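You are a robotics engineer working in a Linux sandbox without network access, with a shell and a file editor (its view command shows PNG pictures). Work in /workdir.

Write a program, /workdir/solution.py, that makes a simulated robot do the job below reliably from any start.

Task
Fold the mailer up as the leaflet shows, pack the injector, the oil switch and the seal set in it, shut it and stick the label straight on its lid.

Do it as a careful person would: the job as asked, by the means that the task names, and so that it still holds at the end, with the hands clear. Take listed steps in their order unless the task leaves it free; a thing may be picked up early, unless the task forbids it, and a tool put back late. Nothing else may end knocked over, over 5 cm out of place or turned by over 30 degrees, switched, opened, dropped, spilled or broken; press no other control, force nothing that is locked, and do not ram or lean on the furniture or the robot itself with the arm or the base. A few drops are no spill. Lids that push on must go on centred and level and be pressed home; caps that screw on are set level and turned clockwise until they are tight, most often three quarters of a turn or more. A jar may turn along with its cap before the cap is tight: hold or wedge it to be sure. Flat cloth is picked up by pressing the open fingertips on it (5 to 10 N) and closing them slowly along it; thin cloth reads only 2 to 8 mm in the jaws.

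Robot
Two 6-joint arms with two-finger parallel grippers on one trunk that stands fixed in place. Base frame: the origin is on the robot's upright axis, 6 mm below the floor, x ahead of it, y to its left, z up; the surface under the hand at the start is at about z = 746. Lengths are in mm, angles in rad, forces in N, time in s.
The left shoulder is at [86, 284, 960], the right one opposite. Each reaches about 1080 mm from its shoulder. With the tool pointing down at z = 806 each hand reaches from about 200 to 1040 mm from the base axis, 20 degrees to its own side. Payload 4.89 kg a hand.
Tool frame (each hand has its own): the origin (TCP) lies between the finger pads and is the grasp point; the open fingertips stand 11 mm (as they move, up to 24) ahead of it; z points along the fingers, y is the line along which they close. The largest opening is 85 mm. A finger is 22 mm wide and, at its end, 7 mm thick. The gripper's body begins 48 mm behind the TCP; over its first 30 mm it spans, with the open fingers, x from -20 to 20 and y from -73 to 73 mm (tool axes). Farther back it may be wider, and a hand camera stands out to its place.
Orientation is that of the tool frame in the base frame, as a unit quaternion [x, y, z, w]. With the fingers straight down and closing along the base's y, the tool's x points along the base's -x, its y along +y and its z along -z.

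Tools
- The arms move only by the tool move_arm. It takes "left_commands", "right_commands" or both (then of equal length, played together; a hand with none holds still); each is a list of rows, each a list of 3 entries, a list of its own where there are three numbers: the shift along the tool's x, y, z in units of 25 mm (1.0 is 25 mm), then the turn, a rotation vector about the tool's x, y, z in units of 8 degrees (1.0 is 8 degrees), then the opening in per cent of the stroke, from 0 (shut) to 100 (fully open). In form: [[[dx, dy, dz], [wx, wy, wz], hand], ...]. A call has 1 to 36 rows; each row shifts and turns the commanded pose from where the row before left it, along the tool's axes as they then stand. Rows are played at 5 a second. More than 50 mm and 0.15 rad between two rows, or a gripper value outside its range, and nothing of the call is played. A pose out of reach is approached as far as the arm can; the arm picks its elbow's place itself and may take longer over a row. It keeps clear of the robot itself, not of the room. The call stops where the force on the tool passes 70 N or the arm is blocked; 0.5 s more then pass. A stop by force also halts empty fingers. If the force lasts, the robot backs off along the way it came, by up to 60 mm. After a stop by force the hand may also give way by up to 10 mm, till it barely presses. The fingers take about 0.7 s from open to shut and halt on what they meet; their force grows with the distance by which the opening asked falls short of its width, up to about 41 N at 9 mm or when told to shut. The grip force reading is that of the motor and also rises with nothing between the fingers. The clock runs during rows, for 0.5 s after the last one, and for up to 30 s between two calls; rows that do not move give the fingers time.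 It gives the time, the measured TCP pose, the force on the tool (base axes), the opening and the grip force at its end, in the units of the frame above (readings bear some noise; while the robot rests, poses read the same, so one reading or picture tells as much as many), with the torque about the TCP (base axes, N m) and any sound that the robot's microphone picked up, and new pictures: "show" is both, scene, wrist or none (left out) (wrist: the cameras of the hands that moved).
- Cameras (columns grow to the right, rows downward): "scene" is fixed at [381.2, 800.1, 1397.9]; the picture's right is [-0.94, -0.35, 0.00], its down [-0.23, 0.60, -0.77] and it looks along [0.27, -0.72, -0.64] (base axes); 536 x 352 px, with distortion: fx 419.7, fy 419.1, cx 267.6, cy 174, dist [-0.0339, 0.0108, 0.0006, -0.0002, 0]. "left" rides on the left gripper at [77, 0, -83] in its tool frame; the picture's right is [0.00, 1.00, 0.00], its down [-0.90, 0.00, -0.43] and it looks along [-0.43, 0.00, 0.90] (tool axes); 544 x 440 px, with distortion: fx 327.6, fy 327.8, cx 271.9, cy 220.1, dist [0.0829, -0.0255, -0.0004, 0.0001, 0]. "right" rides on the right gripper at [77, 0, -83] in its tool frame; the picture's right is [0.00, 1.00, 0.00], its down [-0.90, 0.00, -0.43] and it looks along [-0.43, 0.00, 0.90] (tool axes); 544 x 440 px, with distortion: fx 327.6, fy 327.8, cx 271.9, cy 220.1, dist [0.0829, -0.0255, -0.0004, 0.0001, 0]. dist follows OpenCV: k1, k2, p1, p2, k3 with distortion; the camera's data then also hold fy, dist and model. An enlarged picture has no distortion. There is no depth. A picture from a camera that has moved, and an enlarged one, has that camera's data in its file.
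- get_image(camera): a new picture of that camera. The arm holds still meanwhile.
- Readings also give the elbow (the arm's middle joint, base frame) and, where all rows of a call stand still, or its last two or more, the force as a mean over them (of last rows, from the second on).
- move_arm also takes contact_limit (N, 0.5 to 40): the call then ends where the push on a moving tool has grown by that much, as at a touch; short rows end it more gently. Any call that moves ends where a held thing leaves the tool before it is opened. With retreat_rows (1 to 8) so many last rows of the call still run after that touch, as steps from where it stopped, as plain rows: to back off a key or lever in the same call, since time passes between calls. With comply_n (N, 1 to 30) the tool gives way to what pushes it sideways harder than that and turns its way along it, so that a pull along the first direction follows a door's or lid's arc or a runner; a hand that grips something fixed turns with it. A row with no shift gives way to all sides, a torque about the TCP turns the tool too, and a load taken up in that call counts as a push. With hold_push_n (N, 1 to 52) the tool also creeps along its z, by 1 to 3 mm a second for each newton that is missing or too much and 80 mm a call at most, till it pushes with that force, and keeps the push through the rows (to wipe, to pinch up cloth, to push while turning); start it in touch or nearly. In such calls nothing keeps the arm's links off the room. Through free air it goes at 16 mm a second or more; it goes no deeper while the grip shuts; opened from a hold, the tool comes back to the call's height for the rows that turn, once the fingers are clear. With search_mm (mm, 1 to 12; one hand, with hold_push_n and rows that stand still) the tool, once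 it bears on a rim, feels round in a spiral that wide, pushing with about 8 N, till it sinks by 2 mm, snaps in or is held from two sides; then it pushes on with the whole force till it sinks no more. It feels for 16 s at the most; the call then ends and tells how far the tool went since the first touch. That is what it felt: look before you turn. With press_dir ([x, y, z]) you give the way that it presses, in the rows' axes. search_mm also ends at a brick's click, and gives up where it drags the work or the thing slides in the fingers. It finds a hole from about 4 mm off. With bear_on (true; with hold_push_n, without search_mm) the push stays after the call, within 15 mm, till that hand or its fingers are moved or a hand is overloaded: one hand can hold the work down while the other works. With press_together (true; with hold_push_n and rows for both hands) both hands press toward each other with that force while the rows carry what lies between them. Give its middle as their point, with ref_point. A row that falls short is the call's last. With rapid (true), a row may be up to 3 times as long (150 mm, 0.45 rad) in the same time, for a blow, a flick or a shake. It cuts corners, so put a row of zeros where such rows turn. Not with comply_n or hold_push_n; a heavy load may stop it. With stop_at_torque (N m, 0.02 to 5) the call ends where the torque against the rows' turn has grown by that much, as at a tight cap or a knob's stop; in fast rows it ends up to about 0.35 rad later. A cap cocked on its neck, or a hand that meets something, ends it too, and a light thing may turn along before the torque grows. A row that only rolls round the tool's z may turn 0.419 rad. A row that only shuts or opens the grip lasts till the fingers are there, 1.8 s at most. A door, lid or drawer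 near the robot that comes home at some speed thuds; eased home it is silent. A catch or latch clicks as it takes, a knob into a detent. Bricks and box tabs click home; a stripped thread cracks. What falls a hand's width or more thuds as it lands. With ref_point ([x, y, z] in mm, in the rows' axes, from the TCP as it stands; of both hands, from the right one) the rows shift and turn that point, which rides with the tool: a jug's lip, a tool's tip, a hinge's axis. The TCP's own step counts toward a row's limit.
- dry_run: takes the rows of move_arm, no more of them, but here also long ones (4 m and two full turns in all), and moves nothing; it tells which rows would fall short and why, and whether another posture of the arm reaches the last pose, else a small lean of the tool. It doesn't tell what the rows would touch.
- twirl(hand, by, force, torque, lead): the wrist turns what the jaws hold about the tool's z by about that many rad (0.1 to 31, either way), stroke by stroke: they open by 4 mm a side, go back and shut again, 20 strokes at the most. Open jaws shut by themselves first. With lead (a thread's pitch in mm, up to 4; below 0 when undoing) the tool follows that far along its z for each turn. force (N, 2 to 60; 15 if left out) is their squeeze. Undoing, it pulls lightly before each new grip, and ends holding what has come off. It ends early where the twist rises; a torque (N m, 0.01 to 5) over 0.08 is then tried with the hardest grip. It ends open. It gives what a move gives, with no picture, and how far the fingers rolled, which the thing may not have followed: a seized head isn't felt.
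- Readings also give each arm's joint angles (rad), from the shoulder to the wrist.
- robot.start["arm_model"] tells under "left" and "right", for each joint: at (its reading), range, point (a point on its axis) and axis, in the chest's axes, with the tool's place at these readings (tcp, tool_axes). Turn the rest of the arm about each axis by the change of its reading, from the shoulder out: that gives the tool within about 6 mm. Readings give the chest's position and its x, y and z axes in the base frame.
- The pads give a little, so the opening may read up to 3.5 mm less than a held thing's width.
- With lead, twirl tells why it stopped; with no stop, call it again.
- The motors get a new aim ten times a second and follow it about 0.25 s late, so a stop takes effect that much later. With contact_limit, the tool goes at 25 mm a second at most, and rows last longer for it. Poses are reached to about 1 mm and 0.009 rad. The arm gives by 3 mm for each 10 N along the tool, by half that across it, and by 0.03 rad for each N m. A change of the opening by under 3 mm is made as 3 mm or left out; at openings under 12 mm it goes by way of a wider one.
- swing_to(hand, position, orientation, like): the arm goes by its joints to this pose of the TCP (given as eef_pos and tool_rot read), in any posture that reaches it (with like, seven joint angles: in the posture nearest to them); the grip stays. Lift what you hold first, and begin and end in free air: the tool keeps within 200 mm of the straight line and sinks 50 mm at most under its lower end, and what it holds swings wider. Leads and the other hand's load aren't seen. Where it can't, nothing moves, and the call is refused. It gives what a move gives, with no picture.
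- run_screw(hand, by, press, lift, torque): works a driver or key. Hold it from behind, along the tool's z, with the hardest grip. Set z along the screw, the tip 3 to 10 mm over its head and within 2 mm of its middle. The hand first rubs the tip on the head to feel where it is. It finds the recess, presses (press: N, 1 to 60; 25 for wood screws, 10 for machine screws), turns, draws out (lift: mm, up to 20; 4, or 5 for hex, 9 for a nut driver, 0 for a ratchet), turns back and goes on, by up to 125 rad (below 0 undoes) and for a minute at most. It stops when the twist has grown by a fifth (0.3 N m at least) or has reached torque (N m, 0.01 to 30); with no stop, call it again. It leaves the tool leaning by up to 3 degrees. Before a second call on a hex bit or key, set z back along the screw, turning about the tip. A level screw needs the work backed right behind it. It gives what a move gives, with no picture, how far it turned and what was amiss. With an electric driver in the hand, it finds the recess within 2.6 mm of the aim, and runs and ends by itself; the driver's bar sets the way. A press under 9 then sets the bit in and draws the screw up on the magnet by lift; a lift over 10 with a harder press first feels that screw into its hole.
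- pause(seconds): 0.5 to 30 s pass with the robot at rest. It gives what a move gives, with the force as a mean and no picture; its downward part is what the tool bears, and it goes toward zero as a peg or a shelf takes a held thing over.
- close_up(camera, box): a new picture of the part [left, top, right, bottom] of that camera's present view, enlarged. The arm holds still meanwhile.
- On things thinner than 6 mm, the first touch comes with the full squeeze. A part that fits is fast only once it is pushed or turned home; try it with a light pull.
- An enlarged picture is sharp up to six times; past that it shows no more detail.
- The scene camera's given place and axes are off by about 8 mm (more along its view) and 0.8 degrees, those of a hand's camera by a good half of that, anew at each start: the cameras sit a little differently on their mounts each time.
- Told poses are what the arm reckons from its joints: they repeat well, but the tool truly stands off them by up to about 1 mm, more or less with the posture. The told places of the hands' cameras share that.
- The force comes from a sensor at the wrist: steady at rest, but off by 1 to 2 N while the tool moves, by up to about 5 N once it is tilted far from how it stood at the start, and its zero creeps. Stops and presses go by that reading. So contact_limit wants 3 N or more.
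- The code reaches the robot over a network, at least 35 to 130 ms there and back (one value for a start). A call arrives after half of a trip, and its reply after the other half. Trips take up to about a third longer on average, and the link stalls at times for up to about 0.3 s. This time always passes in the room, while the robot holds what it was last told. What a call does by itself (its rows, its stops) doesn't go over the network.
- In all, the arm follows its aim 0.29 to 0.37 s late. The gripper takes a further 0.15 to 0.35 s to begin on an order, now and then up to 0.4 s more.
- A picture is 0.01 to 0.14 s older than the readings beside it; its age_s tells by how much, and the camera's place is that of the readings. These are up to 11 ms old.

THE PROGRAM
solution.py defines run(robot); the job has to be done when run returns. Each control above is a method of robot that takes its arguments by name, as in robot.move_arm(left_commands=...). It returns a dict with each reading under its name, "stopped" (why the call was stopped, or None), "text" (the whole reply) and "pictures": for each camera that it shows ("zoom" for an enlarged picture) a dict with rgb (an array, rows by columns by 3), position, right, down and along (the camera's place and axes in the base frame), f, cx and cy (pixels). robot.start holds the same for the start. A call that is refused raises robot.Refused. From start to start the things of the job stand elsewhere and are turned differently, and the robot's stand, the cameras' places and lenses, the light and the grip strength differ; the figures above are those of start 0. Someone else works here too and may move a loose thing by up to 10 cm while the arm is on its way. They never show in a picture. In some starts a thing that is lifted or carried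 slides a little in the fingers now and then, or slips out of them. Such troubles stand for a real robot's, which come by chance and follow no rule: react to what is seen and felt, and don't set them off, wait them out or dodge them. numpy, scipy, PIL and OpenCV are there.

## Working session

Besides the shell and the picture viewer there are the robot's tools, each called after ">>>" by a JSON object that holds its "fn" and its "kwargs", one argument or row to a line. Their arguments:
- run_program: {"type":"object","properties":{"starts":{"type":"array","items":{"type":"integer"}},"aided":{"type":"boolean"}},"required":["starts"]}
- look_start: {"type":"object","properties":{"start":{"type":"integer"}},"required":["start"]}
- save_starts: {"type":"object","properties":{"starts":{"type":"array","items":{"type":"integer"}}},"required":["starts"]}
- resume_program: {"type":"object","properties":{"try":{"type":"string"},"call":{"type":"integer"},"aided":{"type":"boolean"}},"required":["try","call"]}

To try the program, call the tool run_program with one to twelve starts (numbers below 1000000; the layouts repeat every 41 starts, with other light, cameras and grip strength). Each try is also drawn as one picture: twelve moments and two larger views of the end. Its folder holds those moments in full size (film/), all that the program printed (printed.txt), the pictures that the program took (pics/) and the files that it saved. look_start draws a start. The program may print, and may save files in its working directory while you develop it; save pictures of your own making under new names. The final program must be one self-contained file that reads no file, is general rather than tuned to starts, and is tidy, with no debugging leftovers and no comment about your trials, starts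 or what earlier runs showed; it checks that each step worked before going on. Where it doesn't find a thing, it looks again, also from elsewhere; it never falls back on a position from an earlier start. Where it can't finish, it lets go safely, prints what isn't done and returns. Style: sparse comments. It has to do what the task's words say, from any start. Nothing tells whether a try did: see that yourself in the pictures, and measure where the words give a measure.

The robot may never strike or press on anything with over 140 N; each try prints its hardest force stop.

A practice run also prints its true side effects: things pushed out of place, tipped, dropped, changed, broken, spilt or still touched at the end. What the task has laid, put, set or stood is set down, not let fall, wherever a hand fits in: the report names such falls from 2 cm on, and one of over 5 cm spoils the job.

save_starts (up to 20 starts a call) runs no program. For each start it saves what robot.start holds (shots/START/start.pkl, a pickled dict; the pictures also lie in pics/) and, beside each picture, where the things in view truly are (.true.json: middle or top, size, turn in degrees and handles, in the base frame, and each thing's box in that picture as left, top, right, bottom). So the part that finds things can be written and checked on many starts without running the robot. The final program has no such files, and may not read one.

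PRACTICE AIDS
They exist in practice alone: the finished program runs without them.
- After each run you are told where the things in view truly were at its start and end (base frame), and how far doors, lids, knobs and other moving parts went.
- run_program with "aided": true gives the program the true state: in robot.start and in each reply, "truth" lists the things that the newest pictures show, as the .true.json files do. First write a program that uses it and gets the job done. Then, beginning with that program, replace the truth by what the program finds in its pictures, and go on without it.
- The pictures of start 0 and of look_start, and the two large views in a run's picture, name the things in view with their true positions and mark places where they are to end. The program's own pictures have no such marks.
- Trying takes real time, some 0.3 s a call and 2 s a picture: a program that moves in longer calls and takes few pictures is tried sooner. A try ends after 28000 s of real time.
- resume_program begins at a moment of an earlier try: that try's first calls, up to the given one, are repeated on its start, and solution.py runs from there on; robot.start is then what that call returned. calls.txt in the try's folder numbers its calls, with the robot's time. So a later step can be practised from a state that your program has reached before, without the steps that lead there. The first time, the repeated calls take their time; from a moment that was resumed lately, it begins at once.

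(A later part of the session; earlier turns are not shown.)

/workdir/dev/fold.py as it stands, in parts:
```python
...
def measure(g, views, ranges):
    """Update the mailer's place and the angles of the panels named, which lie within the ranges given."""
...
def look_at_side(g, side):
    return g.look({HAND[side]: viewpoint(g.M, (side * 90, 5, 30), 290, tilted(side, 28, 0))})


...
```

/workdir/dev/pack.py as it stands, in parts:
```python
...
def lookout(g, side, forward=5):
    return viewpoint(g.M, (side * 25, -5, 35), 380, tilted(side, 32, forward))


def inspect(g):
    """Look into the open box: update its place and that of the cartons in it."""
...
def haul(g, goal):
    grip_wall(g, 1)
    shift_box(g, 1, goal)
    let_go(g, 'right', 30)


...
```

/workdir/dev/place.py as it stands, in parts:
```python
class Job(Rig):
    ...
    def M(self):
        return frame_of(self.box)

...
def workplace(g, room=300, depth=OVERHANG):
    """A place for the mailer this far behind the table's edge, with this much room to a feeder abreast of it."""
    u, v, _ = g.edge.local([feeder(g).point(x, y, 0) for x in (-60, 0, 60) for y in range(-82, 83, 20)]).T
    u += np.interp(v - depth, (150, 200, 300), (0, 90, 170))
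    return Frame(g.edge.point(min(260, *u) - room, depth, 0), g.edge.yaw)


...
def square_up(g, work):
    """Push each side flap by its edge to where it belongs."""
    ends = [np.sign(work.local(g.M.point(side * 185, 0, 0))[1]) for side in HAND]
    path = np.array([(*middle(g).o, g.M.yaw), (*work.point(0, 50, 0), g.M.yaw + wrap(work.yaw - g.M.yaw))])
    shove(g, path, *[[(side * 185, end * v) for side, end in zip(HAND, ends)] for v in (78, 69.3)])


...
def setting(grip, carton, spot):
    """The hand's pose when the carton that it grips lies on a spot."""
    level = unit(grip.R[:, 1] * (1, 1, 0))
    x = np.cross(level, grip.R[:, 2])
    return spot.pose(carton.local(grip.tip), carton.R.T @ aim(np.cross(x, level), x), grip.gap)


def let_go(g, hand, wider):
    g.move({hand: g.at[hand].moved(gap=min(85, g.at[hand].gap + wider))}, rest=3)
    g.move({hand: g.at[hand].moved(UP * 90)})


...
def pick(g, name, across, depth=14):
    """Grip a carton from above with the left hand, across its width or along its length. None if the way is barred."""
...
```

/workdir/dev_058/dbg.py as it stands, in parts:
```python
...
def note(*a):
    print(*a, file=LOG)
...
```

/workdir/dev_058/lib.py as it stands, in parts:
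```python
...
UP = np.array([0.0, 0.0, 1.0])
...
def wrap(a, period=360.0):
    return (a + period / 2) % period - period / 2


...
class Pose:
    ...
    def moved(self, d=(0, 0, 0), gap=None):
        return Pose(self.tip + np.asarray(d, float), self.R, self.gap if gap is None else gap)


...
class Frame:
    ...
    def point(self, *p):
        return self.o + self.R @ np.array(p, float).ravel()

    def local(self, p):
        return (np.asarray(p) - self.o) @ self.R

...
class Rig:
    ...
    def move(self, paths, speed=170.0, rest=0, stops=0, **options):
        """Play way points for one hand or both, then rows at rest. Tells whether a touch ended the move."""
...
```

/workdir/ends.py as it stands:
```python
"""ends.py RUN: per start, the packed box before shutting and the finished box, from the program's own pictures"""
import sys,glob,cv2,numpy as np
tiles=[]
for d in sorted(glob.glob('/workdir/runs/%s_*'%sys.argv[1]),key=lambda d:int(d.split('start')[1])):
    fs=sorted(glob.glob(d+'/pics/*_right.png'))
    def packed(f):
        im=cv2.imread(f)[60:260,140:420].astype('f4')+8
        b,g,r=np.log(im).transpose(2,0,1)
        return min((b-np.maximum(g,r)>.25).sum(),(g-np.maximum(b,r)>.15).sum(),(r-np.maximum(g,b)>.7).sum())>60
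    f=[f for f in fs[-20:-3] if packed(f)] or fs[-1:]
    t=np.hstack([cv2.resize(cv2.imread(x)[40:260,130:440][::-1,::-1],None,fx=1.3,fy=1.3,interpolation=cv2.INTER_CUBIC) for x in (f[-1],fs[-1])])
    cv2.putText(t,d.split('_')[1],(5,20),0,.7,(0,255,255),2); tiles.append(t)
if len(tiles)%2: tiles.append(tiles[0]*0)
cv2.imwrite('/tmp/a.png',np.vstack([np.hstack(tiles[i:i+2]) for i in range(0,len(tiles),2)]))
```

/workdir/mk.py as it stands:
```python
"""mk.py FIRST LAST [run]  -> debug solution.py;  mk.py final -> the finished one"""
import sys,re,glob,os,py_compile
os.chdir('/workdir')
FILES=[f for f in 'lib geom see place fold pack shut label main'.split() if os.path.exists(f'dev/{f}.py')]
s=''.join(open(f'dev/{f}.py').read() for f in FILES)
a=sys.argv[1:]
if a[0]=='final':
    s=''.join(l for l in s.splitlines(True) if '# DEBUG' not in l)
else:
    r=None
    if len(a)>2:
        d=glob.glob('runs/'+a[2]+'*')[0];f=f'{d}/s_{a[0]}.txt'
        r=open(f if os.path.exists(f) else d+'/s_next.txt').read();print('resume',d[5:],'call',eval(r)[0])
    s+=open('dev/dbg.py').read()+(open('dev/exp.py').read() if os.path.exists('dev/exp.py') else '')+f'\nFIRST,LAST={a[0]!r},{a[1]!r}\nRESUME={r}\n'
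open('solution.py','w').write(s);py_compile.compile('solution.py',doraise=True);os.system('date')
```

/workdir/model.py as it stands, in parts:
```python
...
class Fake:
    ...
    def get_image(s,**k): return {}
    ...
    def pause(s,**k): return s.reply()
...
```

>>> {"fn": "run_program", "kwargs": {
  "starts": [27,31,35],
  "aided": true
}}

```text
start 27: the program ran to its end; ended at 674 s after 358 calls; force stops 0; side effects: none; picture: runs/066_start27/film.png
truly, at the start (base frame, mm): mailer middle [745.0, 158.0, 740.0], turned -84.0 degrees; injector middle [957.0, 548.0, 749.0], turned 146.0 degrees; mailer inside top [749.0, 159.0, 741.0], turned -84.0 degrees; oil switch middle [946.0, 392.0, 754.0], turned 94.0 degrees; seal set middle [707.0, 469.0, 749.0], turned -134.0 degrees; label middle [934.0, -92.0, 813.0], turned -59.0 degrees; mailer right front ear middle [668.0, 22.0, 740.0], turned to -0.0 degrees (shut 90.0, open 0.0); mailer right inner wall middle [766.0, -42.0, 740.0], turned to 0.0 degrees (shut 90.0, open 0.0); mailer right wall top middle [762.0, -9.0, 740.0], turned to 0.0 degrees (shut 90.0, open 0.0); mailer right outer wall middle [759.0, 25.0, 740.0], turned to 0.0 degrees (shut 90.0, open 0.0); mailer front wall middle [653.0, 149.0, 740.0], turned to 0.0 degrees (shut 90.0, open 0.0); mailer left inner wall middle [724.0, 358.0, 740.0], turned to 0.0 degrees (shut 90.0, open 0.0); mailer right back ear middle [848.0, 41.0, 740.0], turned to 0.0 degrees (shut 90.0, open 0.0); mailer left wall top middle [727.0, 325.0, 740.0], turned to 0.0 degrees (shut 90.0, open 0.0); mailer left front ear middle [641.0, 275.0, 740.0], turned to -0.0 degrees (shut 90.0, open 0.0); mailer left outer wall middle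 [731.0, 291.0, 740.0], turned to 0.0 degrees (shut 90.0, open 0.0)
truly, at the end (base frame, mm): label middle [674.0, 62.0, 801.0], turned -86.0 degrees; mailer right wall top middle [676.0, -18.0, 801.0], turned to 86.3 degrees (shut 90.0, open 0.0); mailer left wall top middle [663.0, 182.0, 801.0], turned to 93.4 degrees (shut 90.0, open 0.0); mailer right lid wing middle [676.0, -9.0, 776.0], turned to 92.1 degrees (shut 90.0, open 0.0); mailer right outer wall middle [676.0, -21.0, 771.0], turned to 89.6 degrees (shut 90.0, open 0.0); mailer left lid wing middle [664.0, 173.0, 776.0], turned to 94.1 degrees (shut 90.0, open 0.0); mailer left outer wall middle [662.0, 186.0, 771.0], turned to 89.6 degrees (shut 90.0, open 0.0); mailer right inner wall middle [676.0, -14.0, 771.0], turned to 93.0 degrees (shut 90.0, open 0.0); mailer left inner wall middle [663.0, 179.0, 771.0], turned to 85.9 degrees (shut 90.0, open 0.0); mailer lid middle [670.0, 82.0, 799.0], turned to 91.5 degrees (shut 90.0, open 0.0); mailer front wall middle [608.0, 78.0, 770.0], turned to 89.5 degrees (shut 90.0, open 0.0); mailer tuck flap middle [611.0, 78.0, 769.0], turned to 88.1 degrees (shut 90.0, open 0.0); mailer back wall middle [730.0, 86.0, 771.0], turned to 90.7 degrees (shut 90.0, open 0.0); label feeder middle [965.0, -73.0, 776.0], turned -59.0 degrees
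truly, parts that move: mailer right front ear turns from 90 (shut) to 0 (open) degrees: -0 at the start, -23.8 to 154 on the way, 89.5 at the end; mailer right inner wall turns from 90 (shut) to 0 (open) degrees: 0 at the start, 0 to 120.6 on the way, 93 at the end; mailer right wall top turns from 90 (shut) to 0 (open) degrees: 0 at the start, -0.6 to 91.8 on the way, 86.3 at the end; mailer right outer wall turns from 90 (shut) to 0 (open) degrees: 0 at the start, 0 to 91 on the way, 89.6 at the end; mailer front wall turns from 90 (shut) to 0 (open) degrees: 0 at the start, -0.3 to 144.9 on the way, 89.5 at the end; mailer left inner wall turns from 90 (shut) to 0 (open) degrees: 0 at the start, -0.1 to 110 on the way, 85.9 at the end; mailer right back ear turns from 90 (shut) to 0 (open) degrees: 0 at the start, -19.7 to 152.1 on the way, 89.5 at the end; mailer left wall top turns from 90 (shut) to 0 (open) degrees: 0 at the start, 0 to 98.5 on the way, 93.4 at the end

start 31: the program ran to its end; ended at 403 s after 204 calls; force stops 0; side effects: none; picture: runs/066_start31/film.png
truly, at the start (base frame, mm): mailer middle [693.0, 138.0, 746.0], turned -75.0 degrees; injector middle [842.0, 542.0, 755.0], turned 91.0 degrees; mailer inside top [697.0, 139.0, 747.0], turned -75.0 degrees; oil switch middle [755.0, 573.0, 760.0], turned -101.0 degrees; seal set middle [648.0, 499.0, 755.0], turned 30.0 degrees; label middle [932.0, -107.0, 819.0], turned -89.0 degrees; mailer right front ear middle [638.0, -8.0, 746.0], turned to -0.0 degrees (shut 90.0, open 0.0); mailer front wall middle [604.0, 114.0, 746.0], turned to 0.0 degrees (shut 90.0, open 0.0); mailer right outer wall middle [728.0, 9.0, 746.0], turned to 0.0 degrees (shut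 90.0, open 0.0); mailer right wall top middle [736.0, -24.0, 746.0], turned to 0.0 degrees (shut 90.0, open 0.0); mailer right inner wall middle [745.0, -56.0, 746.0], turned to 0.0 degrees (shut 90.0, open 0.0); mailer right back ear middle [813.0, 39.0, 746.0], turned to 0.0 degrees (shut 90.0, open 0.0); mailer left front ear middle [572.0, 238.0, 746.0], turned to -0.0 degrees (shut 90.0, open 0.0); mailer back wall middle [782.0, 162.0, 746.0], turned to -0.0 degrees (shut 90.0, open 0.0); mailer left inner wall middle [640.0, 333.0, 746.0], turned to 0.0 degrees (shut 90.0, open 0.0); mailer left outer wall middle [658.0, 268.0, 746.0], turned to 0.0 degrees (shut 90.0, open 0.0)
truly, at the end (base frame, mm): mailer middle [716.0, 329.0, 746.0], turned -83.0 degrees; injector middle [741.0, 356.0, 758.0], turned 97.0 degrees; mailer inside top [720.0, 330.0, 747.0], turned -83.0 degrees; oil switch middle [755.0, 573.0, 760.0], turned -101.0 degrees; seal set middle [648.0, 499.0, 755.0], turned 30.0 degrees; label middle [932.0, -107.0, 819.0], turned -89.0 degrees; mailer right wall top middle [727.0, 230.0, 807.0], turned to 86.0 degrees (shut 90.0, open 0.0); mailer right inner wall middle [727.0, 234.0, 777.0], turned to 93.3 degrees (shut 90.0, open 0.0); mailer right outer wall middle [728.0, 226.0, 777.0], turned to 89.6 degrees (shut 90.0, open 0.0); mailer right front ear middle [693.0, 226.0, 775.0], turned to 89.5 degrees (shut 90.0, open 0.0); mailer right lid wing middle [793.0, 223.0, 868.0], turned to 0.0 degrees (shut 90.0, open 0.0); mailer front wall middle [654.0, 322.0, 776.0], turned to 89.5 degrees (shut 90.0, open 0.0); mailer lid middle [779.0, 337.0, 867.0], turned to -1.2 degrees (shut 90.0, open 0.0); mailer back wall middle [777.0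, 337.0, 777.0], turned to 89.4 degrees (shut 90.0, open 0.0); mailer tuck flap middle [782.0, 337.0, 954.0], turned to 1.0 degrees (shut 90.0, open 0.0); mailer left wall top middle [704.0, 429.0, 807.0], turned to 93.8 degrees (shut 90.0, open 0.0)
truly, parts that move: mailer right front ear turns from 90 (shut) to 0 (open) degrees: -0 at the start, -20.1 to 152.7 on the way, 89.5 at the end; mailer front wall turns from 90 (shut) to 0 (open) degrees: 0 at the start, -0.3 to 143.6 on the way, 89.5 at the end; mailer right outer wall turns from 90 (shut) to 0 (open) degrees: 0 at the start, -0.1 to 90.6 on the way, 89.6 at the end; mailer right wall top turns from 90 (shut) to 0 (open) degrees: 0 at the start, -0.5 to 91.8 on the way, 86 at the end; mailer right inner wall turns from 90 (shut) to 0 (open) degrees: 0 at the start, 0 to 121 on the way, 93.3 at the end; mailer right back ear turns from 90 (shut) to 0 (open) degrees: 0 at the start, -25.6 to 151.8 on the way, 89.5 at the end; mailer left front ear turns from 90 (shut) to 0 (open) degrees: -0 at the start, -20.1 to 153.4 on the way, 89.5 at the end; mailer back wall turns from 90 (shut) to 0 (open) degrees: -0 at the start, -1 to 146.9 on the way, 89.4 at the end
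The right hand is not clear: a pose is out of reach.

start 35: the program ran to its end; ended at 640 s after 338 calls; force stops 0; side effects: none; picture: runs/066_start35/film.png
truly, at the start (base frame, mm): mailer middle [691.0, 162.0, 737.0], turned -132.0 degrees; injector middle [765.0, 514.0, 746.0], turned -37.0 degrees; mailer inside top [694.0, 160.0, 738.0], turned -132.0 degrees; oil switch middle [595.0, 409.0, 751.0], turned -49.0 degrees; seal set middle [922.0, 445.0, 746.0], turned 107.0 degrees; label middle [686.0, -292.0, 810.0], turned -56.0 degrees; mailer right inner wall middle [557.0, 13.0, 737.0], turned to 0.0 degrees (shut 90.0, open 0.0); mailer right wall top middle [579.0, 38.0, 737.0], turned to 0.0 degrees (shut 90.0, open 0.0); mailer right outer wall middle [602.0, 63.0, 737.0], turned to 0.0 degrees (shut 90.0, open 0.0); mailer right back ear middle [673.0, 7.0, 737.0], turned to 0.0 degrees (shut 90.0, open 0.0); mailer right front ear middle [539.0, 128.0, 737.0], turned to -0.0 degrees (shut 90.0, open 0.0); mailer right lid wing middle [751.0, -46.0, 737.0], turned to 0.0 degrees (shut 90.0, open 0.0); mailer front wall middle [623.0, 224.0, 737.0], turned to 0.0 degrees (shut 90.0, open 0.0); mailer left front ear middle [709.0, 318.0, 737.0], turned to -0.0 degrees (shut 90.0, open 0.0); mailer back wall middle [760.0, 101.0, 737.0], turned to -0.0 degrees (shut 90.0, open 0.0); label feeder middle [716.0, -271.0, 773.0], turned -56.0 degrees
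truly, at the end (base frame, mm): label middle [632.0, 25.0, 797.0], turned -87.0 degrees; mailer right wall top middle [635.0, -55.0, 798.0], turned to 85.9 degrees (shut 90.0, open 0.0); mailer left wall top middle [626.0, 146.0, 797.0], turned to 94.0 degrees (shut 90.0, open 0.0); mailer right lid wing middle [635.0, -46.0, 773.0], turned to 91.5 degrees (shut 90.0, open 0.0); mailer left lid wing middle [627.0, 137.0, 773.0], turned to 92.5 degrees (shut 90.0, open 0.0); mailer right outer wall middle [635.0, -58.0, 767.0], turned to 89.6 degrees (shut 90.0, open 0.0); mailer left outer wall middle [626.0, 149.0, 767.0], turned to 89.6 degrees (shut 90.0, open 0.0); mailer right inner wall middle [635.0, -51.0, 768.0], turned to 93.4 degrees (shut 90.0, open 0.0); mailer left inner wall middle [626.0, 142.0, 767.0], turned to 85.4 degrees (shut 90.0, open 0.0); mailer lid middle [631.0, 46.0, 795.0], turned to 91.5 degrees (shut 90.0, open 0.0); label feeder middle [716.0, -271.0, 773.0], turned -56.0 degrees; mailer front wall middle [569.0, 43.0, 767.0], turned to 89.4 degrees (shut 90.0, open 0.0); mailer tuck flap middle [572.0, 43.0, 766.0], turned to 88.1 degrees (shut 90.0, open 0.0); mailer back wall middle [692.0, 48.0, 767.0], turned to 90.7 degrees (shut 90.0, open 0.0)
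truly, parts that move: mailer right inner wall turns from 90 (shut) to 0 (open) degrees: 0 at the start, 0 to 121.2 on the way, 93.4 at the end; mailer right wall top turns from 90 (shut) to 0 (open) degrees: 0 at the start, -0.5 to 91.9 on the way, 85.9 at the end; mailer right outer wall turns from 90 (shut) to 0 (open) degrees: 0 at the start, 0 to 90.6 on the way, 89.6 at the end; mailer right back ear turns from 90 (shut) to 0 (open) degrees: 0 at the start, -24.4 to 151.6 on the way, 89.5 at the end; mailer right front ear turns from 90 (shut) to 0 (open) degrees: -0 at the start, -19.2 to 152.3 on the way, 89.5 at the end; mailer right lid wing turns from 90 (shut) to 0 (open) degrees: 0 at the start, 0 to 155.4 on the way, 91.5 at the end; mailer front wall turns from 90 (shut) to 0 (open) degrees: 0 at the start, -0.2 to 143.2 on the way, 89.4 at the end; mailer left front ear turns from 90 (shut) to 0 (open) degrees: -0 at the start, -19.2 to 156.3 on the way, 89.5 at the end
```

```bash
cd /workdir && grep -A14 "TEST SWING" runs/066_start35/log.txt | cut -c1-170; grep "DONE\|HALT" runs/066*/log.txt; tail -14 runs/066_start31/log.txt | cut -c1-220; python3 ends.py 066
```

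```text
TEST SWING
t=128.3 | l -174,31,188 e -1,-1,0 F 1,0,0 g 0.0
SEE measure 0.88 err -0.1,-0.0,0.9 -0.1d t0 | Lbe=-9 Rbe=-9
TEST [-68.439379    11.66667386   0.        ] -3.107418409773402
STAGE raise_front 66 t=128
t=130.1 | l -70,-1,100 e 0,-1,0 F 1,0,0 g 0.0
t=131.5 | l -44,13,13 e -1,-2,0 F 1,1,1 g 0.0
t=133.0 | l -44,13,5 e -1,-2,13 F 1,-6,35 g 0.0
t=136.5 | r 39,-138,-19 e -1,-1,1 F -1,0,-1 g 0.0
t=137.6 | r 39,-125,-25 e -1,-1,1 F -1,0,-1 g 0.0
t=145.5 | r 39,-31,25 e -1,0,7 F 1,-2,14 g 0.0
t=151.1 | r 39,-31,24 e -1,0,7 F 0,-1,13 g 0.0
SEE held 158 err -0.1,4.0,0.9 1.9d t0 | Lbe=-9 Lfe=-19 Rfe=-19 back=76 front=143
t=154.5 | r 39,-100,24 e -1,-1,1 F -1,1,0 g 0.0
t=158.5 | r 193,60,179 e 0,-1,1 F -2,0,0 g 0.0
runs/066_start27/log.txt:DONE 355 t=673
runs/066_start31/log.txt:HALT a pose is out of reach
runs/066_start35/log.txt:DONE 335 t=639
t=382.6 | r 101,-8,122 e 1,0,0 F 0,1,0 g 30.4
t=385.3 | r 166,-17,262 e 0,0,0 F 1,2,-2 g 0.0 | l -167,-17,262 e -1,0,0 F -3,1,-1 g 0.0
SEE measure 0.80 err -0.7,1.5,0.5 0.3d t0 | Linner=86 Ltop=94
tcarton injector [  2.5 681.7  80.3  98. ]
CART injector -25.7,31.3,3 1d / -26.4,30.7,14 0d t0
t=388.0 | r 100,-8,31 e 0,0,-1 F 0,1,1 g 40.3
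t=390.4 | r 100,-8,32 e 0,0,0 F 0,1,2 g 9.6
t=395.3 | r 170,-33,32 e 0,0,0 F 1,0,1 g 9.6 right hand out of reach, approached as far as the arm can: row 21 (row 21: joint 3 at its end (1 is at the sho
HALT a pose is out of reach
t=397.2 | r 170,-32,32 e 0,0,0 F 1,1,0 g 23.2
t=399.6 | r 172,-34,66 e 0,0,0 F -1,1,1 g 23.2 right hand out of reach, approached as far as the arm can: row 8 (row 8: joint 3 at its end (1 is at the shoul
t=401.5 | l 171,-133,261 e 0,0,0 F -3,1,-1 g 13.9
t=402.4 | l 171,-133,261 e 0,0,0 F -3,1,-1 g 13.9
SEE end err 70.6,-21.8,0.5 0.3d t0 | Linner=86 Ltop=94 Rtop=86
```

View /tmp/a.png

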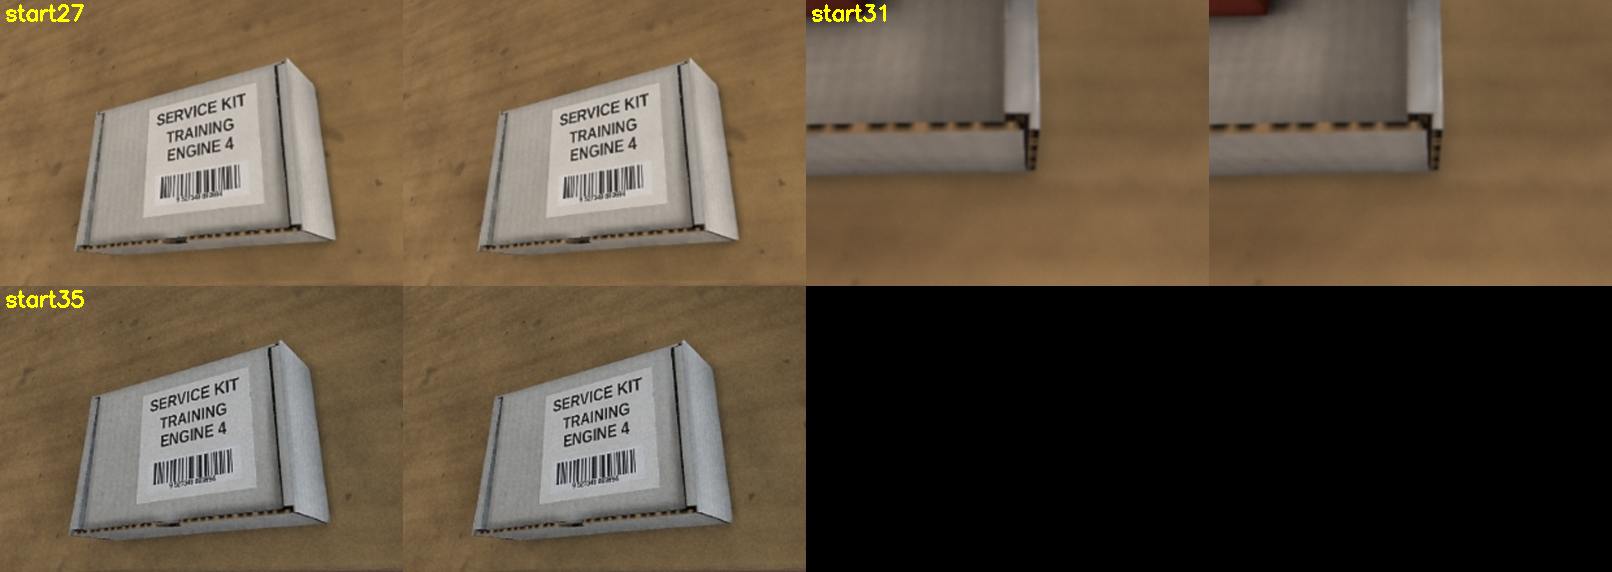

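```bash
cd /workdir && cat > dev/exp.py <<'E'

_rise=rise
def rise(g,hand,by):
    _rise(g,hand,by)
    if by==90 and np.hypot(686-g.label['x'],-292-g.label['y'])<15:
        w=workplace(g,depth=4); square_up(g,Frame(w.o,w.yaw-2)); note('TEST SWING'); measure(g, look_at_side(g, -1), {}); note('TEST',g.edge.local(g.M.o),g.M.yaw-g.edge.yaw)
_stow=stow
def stow(g,name):
    if name=='oil switch' and np.hypot(932-g.label['x'],-107-g.label['y'])<8:
        grip=pick(g,name,True); spot=Frame(g.M.point(-255,48,0),g.M.yaw+90+wrap(g.cartons[name].yaw-g.M.yaw-90)-wrap(g.cartons[name].yaw-g.M.yaw-90,180)); goal=setting(grip,g.cartons[name],spot)
        g.move({'left':[grip.moved(UP*40),goal.moved(UP*40),goal.moved(UP*2)]}); let_go(g,'left',16); g.cartons[name]=spot
        g.move({'left':lookout(g,-1)})
        haul(g,Frame(g.M.point(-93,0,0),g.M.yaw)); inspect(g); note('TEST NEAR')
    _stow(g,name)
E
python3 mk.py survey stick_label
```

```text
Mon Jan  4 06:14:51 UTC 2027
```

>>> {"fn": "run_program", "kwargs": {
  "starts": [31,35],
  "aided": true
}}

```text
start 31: the program ran to its end; ended at 418 s after 214 calls; force stops 0; side effects: none; picture: runs/067_start31/film.png
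truly, at the start (base frame, mm): mailer middle [693.0, 138.0, 746.0], turned -75.0 degrees; injector middle [842.0, 542.0, 755.0], turned 91.0 degrees; mailer inside top [697.0, 139.0, 747.0], turned -75.0 degrees; oil switch middle [755.0, 573.0, 760.0], turned -101.0 degrees; seal set middle [648.0, 499.0, 755.0], turned 30.0 degrees; label middle [932.0, -107.0, 819.0], turned -89.0 degrees; mailer right front ear middle [638.0, -8.0, 746.0], turned to -0.0 degrees (shut 90.0, open 0.0); mailer front wall middle [604.0, 114.0, 746.0], turned to 0.0 degrees (shut 90.0, open 0.0); mailer right outer wall middle [728.0, 9.0, 746.0], turned to 0.0 degrees (shut 90.0, open 0.0); mailer right wall top middle [736.0, -24.0, 746.0], turned to 0.0 degrees (shut 90.0, open 0.0); mailer right inner wall middle [745.0, -56.0, 746.0], turned to 0.0 degrees (shut 90.0, open 0.0); mailer right back ear middle [813.0, 39.0, 746.0], turned to 0.0 degrees (shut 90.0, open 0.0); mailer left front ear middle [572.0, 238.0, 746.0], turned to -0.0 degrees (shut 90.0, open 0.0); mailer back wall middle [782.0, 162.0, 746.0], turned to -0.0 degrees (shut 90.0, open 0.0); mailer left inner wall middle [640.0, 333.0, 746.0], turned to 0.0 degrees (shut 90.0, open 0.0); mailer left outer wall middle [658.0, 268.0, 746.0], turned to 0.0 degrees (shut 90.0, open 0.0)
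truly, at the end (base frame, mm): mailer middle [655.0, 54.0, 746.0], turned -83.0 degrees; injector middle [681.0, 82.0, 758.0], turned 97.0 degrees; mailer inside top [659.0, 54.0, 747.0], turned -83.0 degrees; oil switch middle [672.0, 313.0, 760.0], turned -173.0 degrees; seal set middle [648.0, 499.0, 755.0], turned 30.0 degrees; label middle [932.0, -107.0, 819.0], turned -89.0 degrees; mailer left lid wing middle [706.0, 175.0, 868.0], turned to -0.4 degrees (shut 90.0, open 0.0); mailer right lid wing middle [733.0, -53.0, 868.0], turned to 0.0 degrees (shut 90.0, open 0.0); mailer tuck flap middle [722.0, 62.0, 954.0], turned to 1.0 degrees (shut 90.0, open 0.0); mailer left wall top middle [644.0, 153.0, 807.0], turned to 93.0 degrees (shut 90.0, open 0.0); mailer right wall top middle [667.0, -46.0, 807.0], turned to 88.3 degrees (shut 90.0, open 0.0); mailer left back ear middle [678.0, 157.0, 775.0], turned to 89.5 degrees (shut 90.0, open 0.0); mailer left outer wall middle [643.0, 157.0, 777.0], turned to 89.6 degrees (shut 90.0, open 0.0); mailer left inner wall middle [644.0, 149.0, 777.0], turned to 86.3 degrees (shut 90.0, open 0.0); mailer lid middle [719.0, 61.0, 867.0], turned to -1.4 degrees (shut 90.0, open 0.0); mailer right outer wall middle [667.0, -49.0, 777.0], turned to 89.5 degrees (shut 90.0, open 0.0)
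truly, parts that move: mailer right front ear turns from 90 (shut) to 0 (open) degrees: -0 at the start, -19.9 to 152.8 on the way, 89.5 at the end; mailer front wall turns from 90 (shut) to 0 (open) degrees: 0 at the start, -0.4 to 143.5 on the way, 89.3 at the end; mailer right outer wall turns from 90 (shut) to 0 (open) degrees: 0 at the start, -0.1 to 90.4 on the way, 89.5 at the end; mailer right wall top turns from 90 (shut) to 0 (open) degrees: 0 at the start, -0.5 to 92.5 on the way, 88.3 at the end; mailer right inner wall turns from 90 (shut) to 0 (open) degrees: 0 at the start, 0 to 119.8 on the way, 91 at the end; mailer right back ear turns from 90 (shut) to 0 (open) degrees: 0 at the start, -25.3 to 151.7 on the way, 89.5 at the end; mailer left front ear turns from 90 (shut) to 0 (open) degrees: -0 at the start, -19.9 to 154.2 on the way, 89.5 at the end; mailer back wall turns from 90 (shut) to 0 (open) degrees: -0 at the start, -1 to 146.8 on the way, 89.2 at the end

start 35: the program ran to its end; ended at 148 s after 77 calls; force stops 0; side effects: sk mailer on the floor; sk mailer right front ear is still touched; picture: runs/067_start35/film.png
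truly, at the start (base frame, mm): mailer middle [691.0, 162.0, 737.0], turned -132.0 degrees; injector middle [765.0, 514.0, 746.0], turned -37.0 degrees; mailer inside top [694.0, 160.0, 738.0], turned -132.0 degrees; oil switch middle [595.0, 409.0, 751.0], turned -49.0 degrees; seal set middle [922.0, 445.0, 746.0], turned 107.0 degrees; label middle [686.0, -292.0, 810.0], turned -56.0 degrees; mailer right inner wall middle [557.0, 13.0, 737.0], turned to 0.0 degrees (shut 90.0, open 0.0); mailer right wall top middle [579.0, 38.0, 737.0], turned to 0.0 degrees (shut 90.0, open 0.0); mailer right outer wall middle [602.0, 63.0, 737.0], turned to 0.0 degrees (shut 90.0, open 0.0); mailer right back ear middle [673.0, 7.0, 737.0], turned to 0.0 degrees (shut 90.0, open 0.0); mailer right front ear middle [539.0, 128.0, 737.0], turned to -0.0 degrees (shut 90.0, open 0.0); mailer right lid wing middle [751.0, -46.0, 737.0], turned to 0.0 degrees (shut 90.0, open 0.0); mailer front wall middle [623.0, 224.0, 737.0], turned to 0.0 degrees (shut 90.0, open 0.0); mailer left front ear middle [709.0, 318.0, 737.0], turned to -0.0 degrees (shut 90.0, open 0.0); mailer back wall middle [760.0, 101.0, 737.0], turned to -0.0 degrees (shut 90.0, open 0.0); label feeder middle [716.0, -271.0, 773.0], turned -56.0 degrees
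truly, at the end (base frame, mm): mailer middle [299.0, 26.0, 43.0], turned -113.0 degrees; injector middle [765.0, 514.0, 746.0], turned -37.0 degrees; mailer inside top [302.0, 25.0, 45.0], turned -113.0 degrees; oil switch middle [595.0, 409.0, 751.0], turned -49.0 degrees; seal set middle [922.0, 445.0, 746.0], turned 107.0 degrees; label middle [686.0, -292.0, 810.0], turned -56.0 degrees; label feeder middle [716.0, -271.0, 773.0], turned -56.0 degrees
truly, parts that move: mailer right inner wall turns from 90 (shut) to 0 (open) degrees: 0 at the start, 0 to 0.6 on the way, 0.5 at the end; mailer right wall top turns from 90 (shut) to 0 (open) degrees: 0 at the start, -0.6 to 0 on the way, -0.5 at the end; mailer right outer wall turns from 90 (shut) to 0 (open) degrees: 0 at the start, 0 to 0 on the way, 0 at the end; mailer right back ear turns from 90 (shut) to 0 (open) degrees: 0 at the start, -24.5 to 0 on the way, -9.3 at the end; mailer right front ear turns from 90 (shut) to 0 (open) degrees: -0 at the start, -0 to -0 on the way, 0 at the end; mailer right lid wing turns from 90 (shut) to 0 (open) degrees: 0 at the start, 0 to 0 on the way, 0 at the end; mailer front wall turns from 90 (shut) to 0 (open) degrees: 0 at the start, -0.2 to 0 on the way, -0.2 at the end; mailer left front ear turns from 90 (shut) to 0 (open) degrees: -0 at the start, -0 to -0 on the way, 0 at the end
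```

```bash
cd /workdir && grep -B7 -A22 "TEST SWING" runs/067_start35/log.txt | cut -c1-170; grep "survey edge" runs/06[1-7]_start35/log.txt; tail -22 runs/067_start31/log.txt | cut -c1-220
```

```text
t=115.5 | r 198,14,3 e 0,-1,20 F 0,-12,50 g 0.0 | l -245,64,244 e 0,-1,0 F 2,1,0 g 0.0
SEE measure 0.72 err -0.6,-0.1,1.1 0.3d t0 back=85/86 Rbe=-10/-9 Lbe=-9/? | 
t=117.6 | r 197,21,73 e 1,-1,0 F -1,1,-1 g 0.0
t=121.5 | r 185,77,12 e 0,-1,0 F 0,1,0 g 4.0 | l -185,77,12 e 0,-1,0 F 0,0,0 g 4.0 heard: thud, thud
t=122.5 | r 185,77,0 e 0,-1,1 F -1,-1,3 g 4.0 | l -185,77,0 e 0,-1,1 F 1,0,5 g 3.5
t=124.7 | r 197,54,0 e 0,-1,1 F -2,2,3 g 3.5 | l -174,57,0 e -1,0,1 F -1,1,4 g 4.0
t=127.6 | r 197,62,41 e 0,-1,0 F 0,0,0 g 9.6 | l -173,65,40 e 0,-1,-1 F 0,0,0 g 9.6
TEST SWING
t=129.5 | l -174,32,186 e -1,0,-1 F 2,0,0 g 0.0
t=130.9 | l -174,31,227 e 0,0,0 F 0,0,0 g 0.0
t=134.6 | l -174,31,187 e 0,0,-1 F 1,1,0 g 0.0
SEARCHED
HALT the mailer is not as expected
t=136.6 | r 185,77,41 e 0,-1,0 F 0,0,0 g 23.7
t=144.3 | r 185,78,216 e 0,0,0 F 0,0,-1 g 23.7
t=146.1 | l -174,31,187 e 0,0,-1 F 1,1,0 g 14.1
t=148.0 | l -174,31,215 e 0,0,-1 F 0,1,0 g 14.1
SEE end err 55.1,-244.1,-692.9 -23.2d t13 | 
runs/061_start35/log.txt:SEE survey edge 542 -87.9 err 0.4,-0.8,1.0 0.0d t0 | 
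runs/065_start35/log.txt:SEE survey edge 542 -87.8 err 0.4,-0.8,1.1 0.0d t0 | 
runs/066_start35/log.txt:SEE survey edge 542 -87.8 err 0.4,-0.6,0.9 0.0d t0 | 
runs/067_start35/log.txt:SEE survey edge 542 -87.8 err 0.4,-0.8,1.1 0.0d t0 | 
t=385.6 | r 99,-8,122 e -1,0,0 F 0,1,0 g 30.4
t=388.3 | r 166,-17,262 e -1,0,0 F 1,3,-2 g 0.0 | l -167,-18,262 e 0,-1,0 F -3,1,-1 g 0.0
SEE measure 0.80 err -1.0,1.8,0.4 0.5d t0 | Linner=86
tcarton injector [  2.3 681.5  78.3  96.1]
CART injector -22.1,30.9,3 -0d / -25.8,30.8,14 0d t0
t=393.4 | l -503,158,117 e 0,-1,-1 F 0,0,0 g 58.0
tcarton oil switch [  1.5 754.6 572.1  78.9]
pick oil switch [ 0.9 -0.2 15.9] 0.1
t=394.8 | l -505,159,44 e 0,-1,0 F -1,0,1 g 58.0
t=396.8 | l -504,158,18 e 0,-1,0 F -1,0,0 g 58.0
t=398.5 | l -504,158,18 e 0,-2,0 F -1,0,0 g 35.3
grip 35.3 27.4
t=402.9 | l -255,47,20 e 0,-1,0 F 0,0,0 g 35.3
t=404.4 | l -255,47,20 e 0,-1,0 F 0,0,0 g 47.1
t=405.8 | l -255,47,110 e 0,-1,0 F -1,-1,-1 g 47.7
t=408.3 | l -254,47,110 e 0,0,0 F -1,-1,0 g 44.3 left hand out of reach, approached as far as the arm can: row 1 (row 1: joint 6 at its end (1 is at the should
HALT a pose is out of reach
t=410.2 | r 166,-17,262 e 0,0,0 F 1,2,-1 g 13.9
t=411.1 | r 166,-17,262 e 0,0,0 F 1,2,-1 g 13.9
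t=412.7 | l -254,47,110 e 0,0,0 F -1,0,0 g 58.3
t=417.4 | l -254,47,206 e 0,0,0 F -1,0,0 g 58.3
SEE end err -1.0,1.8,0.4 0.5d t0 | Linner=86
```

```bash
cd /workdir && grep -n "11[0-9]\.\|12[0-9]\." runs/067_start35/calls.txt | cut -c1-140 | head; grep "SEE\|^off" runs/067_start35/log.txt | cut -c1-170; grep -B6 "TEST SWING" runs/066_start35/log.txt | cut -c1-170; cat > solution.py <<'E'
def run(robot):
    for k in range(3):
        r=robot.pause(seconds=3)
        print([l for l in r['text'].splitlines() if 'heard' in l])
        r=robot.get_image(camera='left')
        print([(t['centre'],t['yaw'],t['tilt']) for t in r['truth'] if t['name']=='mailer'])
    robot.get_image(camera='scene')
E
```

```text
57:57 111.3 s move_arm
58:58 115.5 s move_arm
59:59 115.6 s get_image
60:60 117.6 s move_arm
61:61 121.5 s move_arm
62:62 122.5 s move_arm
63:63 124.7 s move_arm
64:64 127.6 s move_arm
65:65 129.5 s move_arm
66:66 129.6 s get_image
SEE survey edge 542 -87.8 err 0.4,-0.8,1.1 0.0d t0 | 
SEE blank err 0.5,-0.2,1.1 0.1d t0 | 
off [-64.  135.6   0. ] -44.3
SEE blank err -0.3,-0.6,1.1 0.3d t0 | 
off [-4.2 11.4  0. ] -0.5
SEE blank err -0.0,-0.3,1.1 -0.1d t0 | 
off [-1.9 -0.   0. ] -0.1
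SEE up err 0.9,-2.4,1.1 -1.1d t0 | back=67 lid=11
SEE held 158 err 0.9,-2.4,1.1 -1.1d t0 | Lbe=-24 Rbe=-24 back=147
SEE measure 0.72 err -0.6,-0.1,1.1 0.3d t0 back=85/86 Rbe=-10/-9 Lbe=-9/? | 
SEE end err 55.1,-244.1,-692.9 -23.2d t13 | 
SEE measure 0.73 err -0.1,-0.1,0.9 0.3d t0 back=85/86 Rbe=-10/-9 Lbe=-9/? | 
t=117.0 | r 198,22,73 e 1,-1,0 F -1,1,0 g 0.0
t=120.9 | r 184,-79,13 e -1,-1,1 F 0,1,0 g 4.0 | l -187,77,12 e -2,-1,0 F 0,1,-1 g 4.0
t=122.0 | r 184,-79,0 e -1,-1,0 F 0,0,0 g 4.0 | l -186,77,1 e -1,-1,1 F 0,0,3 g 4.0
t=124.3 | r 202,-63,-1 e 0,-1,0 F -1,0,0 g 4.0 | l -179,46,0 e -1,-1,1 F -1,3,3 g 3.5
t=126.4 | r 202,-72,41 e -1,-1,0 F -1,0,-1 g 9.9 | l -179,54,41 e -1,-1,0 F 0,0,0 g 9.6
TEST SWING
```

View /workdir/runs/067_start35/film.png

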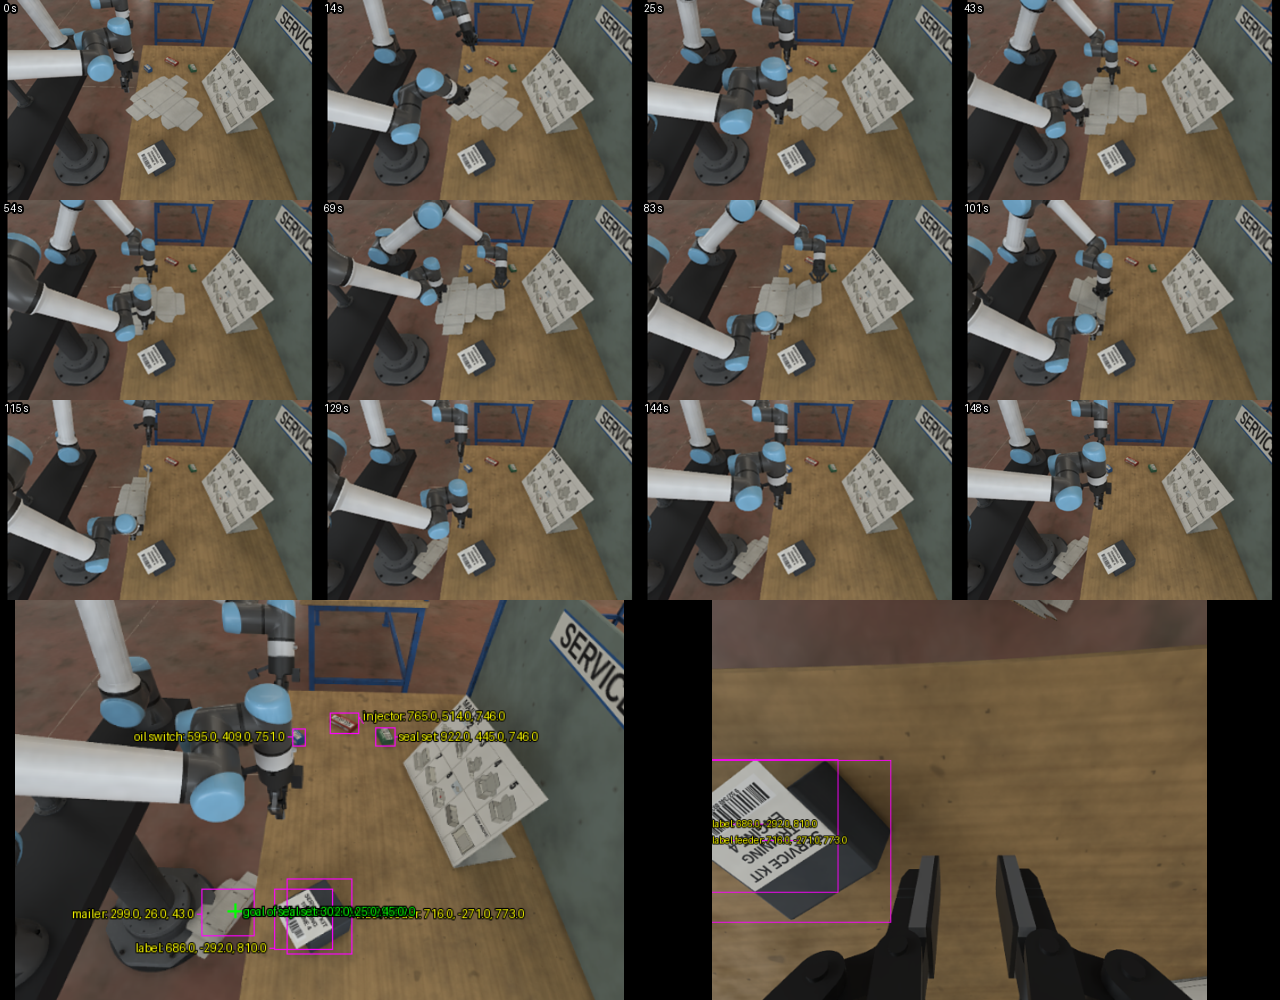

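>>> {"fn": "resume_program", "kwargs": {
  "try": "067_start35",
  "call": 60,
  "aided": true
}}

```text
start 35: the program ran to its end; ended at 129 s after 7 calls; force stops 0; side effects: none; picture: runs/068_start35/film.png
truly, at the start (base frame, mm): mailer middle [691.0, 162.0, 737.0], turned -132.0 degrees; injector middle [765.0, 514.0, 746.0], turned -37.0 degrees; mailer inside top [694.0, 160.0, 738.0], turned -132.0 degrees; oil switch middle [595.0, 409.0, 751.0], turned -49.0 degrees; seal set middle [922.0, 445.0, 746.0], turned 107.0 degrees; label middle [686.0, -292.0, 810.0], turned -56.0 degrees; mailer right inner wall middle [557.0, 13.0, 737.0], turned to 0.0 degrees (shut 90.0, open 0.0); mailer right wall top middle [579.0, 38.0, 737.0], turned to 0.0 degrees (shut 90.0, open 0.0); mailer right outer wall middle [602.0, 63.0, 737.0], turned to 0.0 degrees (shut 90.0, open 0.0); mailer right back ear middle [673.0, 7.0, 737.0], turned to 0.0 degrees (shut 90.0, open 0.0); mailer right front ear middle [539.0, 128.0, 737.0], turned to -0.0 degrees (shut 90.0, open 0.0); mailer right lid wing middle [751.0, -46.0, 737.0], turned to 0.0 degrees (shut 90.0, open 0.0); mailer front wall middle [623.0, 224.0, 737.0], turned to 0.0 degrees (shut 90.0, open 0.0); mailer left front ear middle [709.0, 318.0, 737.0], turned to -0.0 degrees (shut 90.0, open 0.0); mailer back wall middle [760.0, 101.0, 737.0], turned to -0.0 degrees (shut 90.0, open 0.0); label feeder middle [716.0, -271.0, 773.0], turned -56.0 degrees
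truly, at the end (base frame, mm): mailer middle [556.0, 94.0, 737.0], turned -89.0 degrees; injector middle [765.0, 514.0, 746.0], turned -37.0 degrees; mailer inside top [560.0, 94.0, 738.0], turned -89.0 degrees; oil switch middle [595.0, 409.0, 751.0], turned -49.0 degrees; seal set middle [922.0, 445.0, 746.0], turned 107.0 degrees; label middle [686.0, -292.0, 810.0], turned -56.0 degrees; mailer right inner wall middle [558.0, -107.0, 737.0], turned to 0.5 degrees (shut 90.0, open 0.0); mailer right wall top middle [558.0, -74.0, 737.0], turned to -0.5 degrees (shut 90.0, open 0.0); mailer right lid wing middle [627.0, -20.0, 858.0], turned to 0.0 degrees (shut 90.0, open 0.0); mailer right back ear middle [626.0, -32.0, 765.0], turned to -9.3 degrees (shut 90.0, open 0.0); mailer right outer wall middle [558.0, -40.0, 737.0], turned to 0.0 degrees (shut 90.0, open 0.0); mailer right front ear middle [467.0, -34.0, 737.0], turned to 0.0 degrees (shut 90.0, open 0.0); mailer left lid wing middle [624.0, 210.0, 858.0], turned to 0.0 degrees (shut 90.0, open 0.0); mailer lid middle [626.0, 95.0, 857.0], turned to 1.4 degrees (shut 90.0, open 0.0); label feeder middle [716.0, -271.0, 773.0], turned -56.0 degrees; mailer back wall middle [620.0, 95.0, 767.0], turned to 85.5 degrees (shut 90.0, open 0.0)
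truly, parts that move: mailer right inner wall turns from 90 (shut) to 0 (open) degrees: 0 at the start, 0 to 0.6 on the way, 0.5 at the end; mailer right wall top turns from 90 (shut) to 0 (open) degrees: 0 at the start, -0.6 to 0 on the way, -0.5 at the end; mailer right outer wall turns from 90 (shut) to 0 (open) degrees: 0 at the start, 0 to 0 on the way, 0 at the end; mailer right back ear turns from 90 (shut) to 0 (open) degrees: 0 at the start, -24.5 to 0 on the way, -9.3 at the end; mailer right front ear turns from 90 (shut) to 0 (open) degrees: -0 at the start, -0 to -0 on the way, 0 at the end; mailer right lid wing turns from 90 (shut) to 0 (open) degrees: 0 at the start, 0 to 0 on the way, 0 at the end; mailer front wall turns from 90 (shut) to 0 (open) degrees: 0 at the start, -0.2 to 0 on the way, -0.2 at the end; mailer left front ear turns from 90 (shut) to 0 (open) degrees: -0 at the start, -0 to -0 on the way, 0 at the end
[]
[([556.0, 94.0, 737.0], -89.0, 0)]
[]
[([556.0, 94.0, 737.0], -89.0, 0)]
[]
[([556.0, 94.0, 737.0], -89.0, 0)]
```

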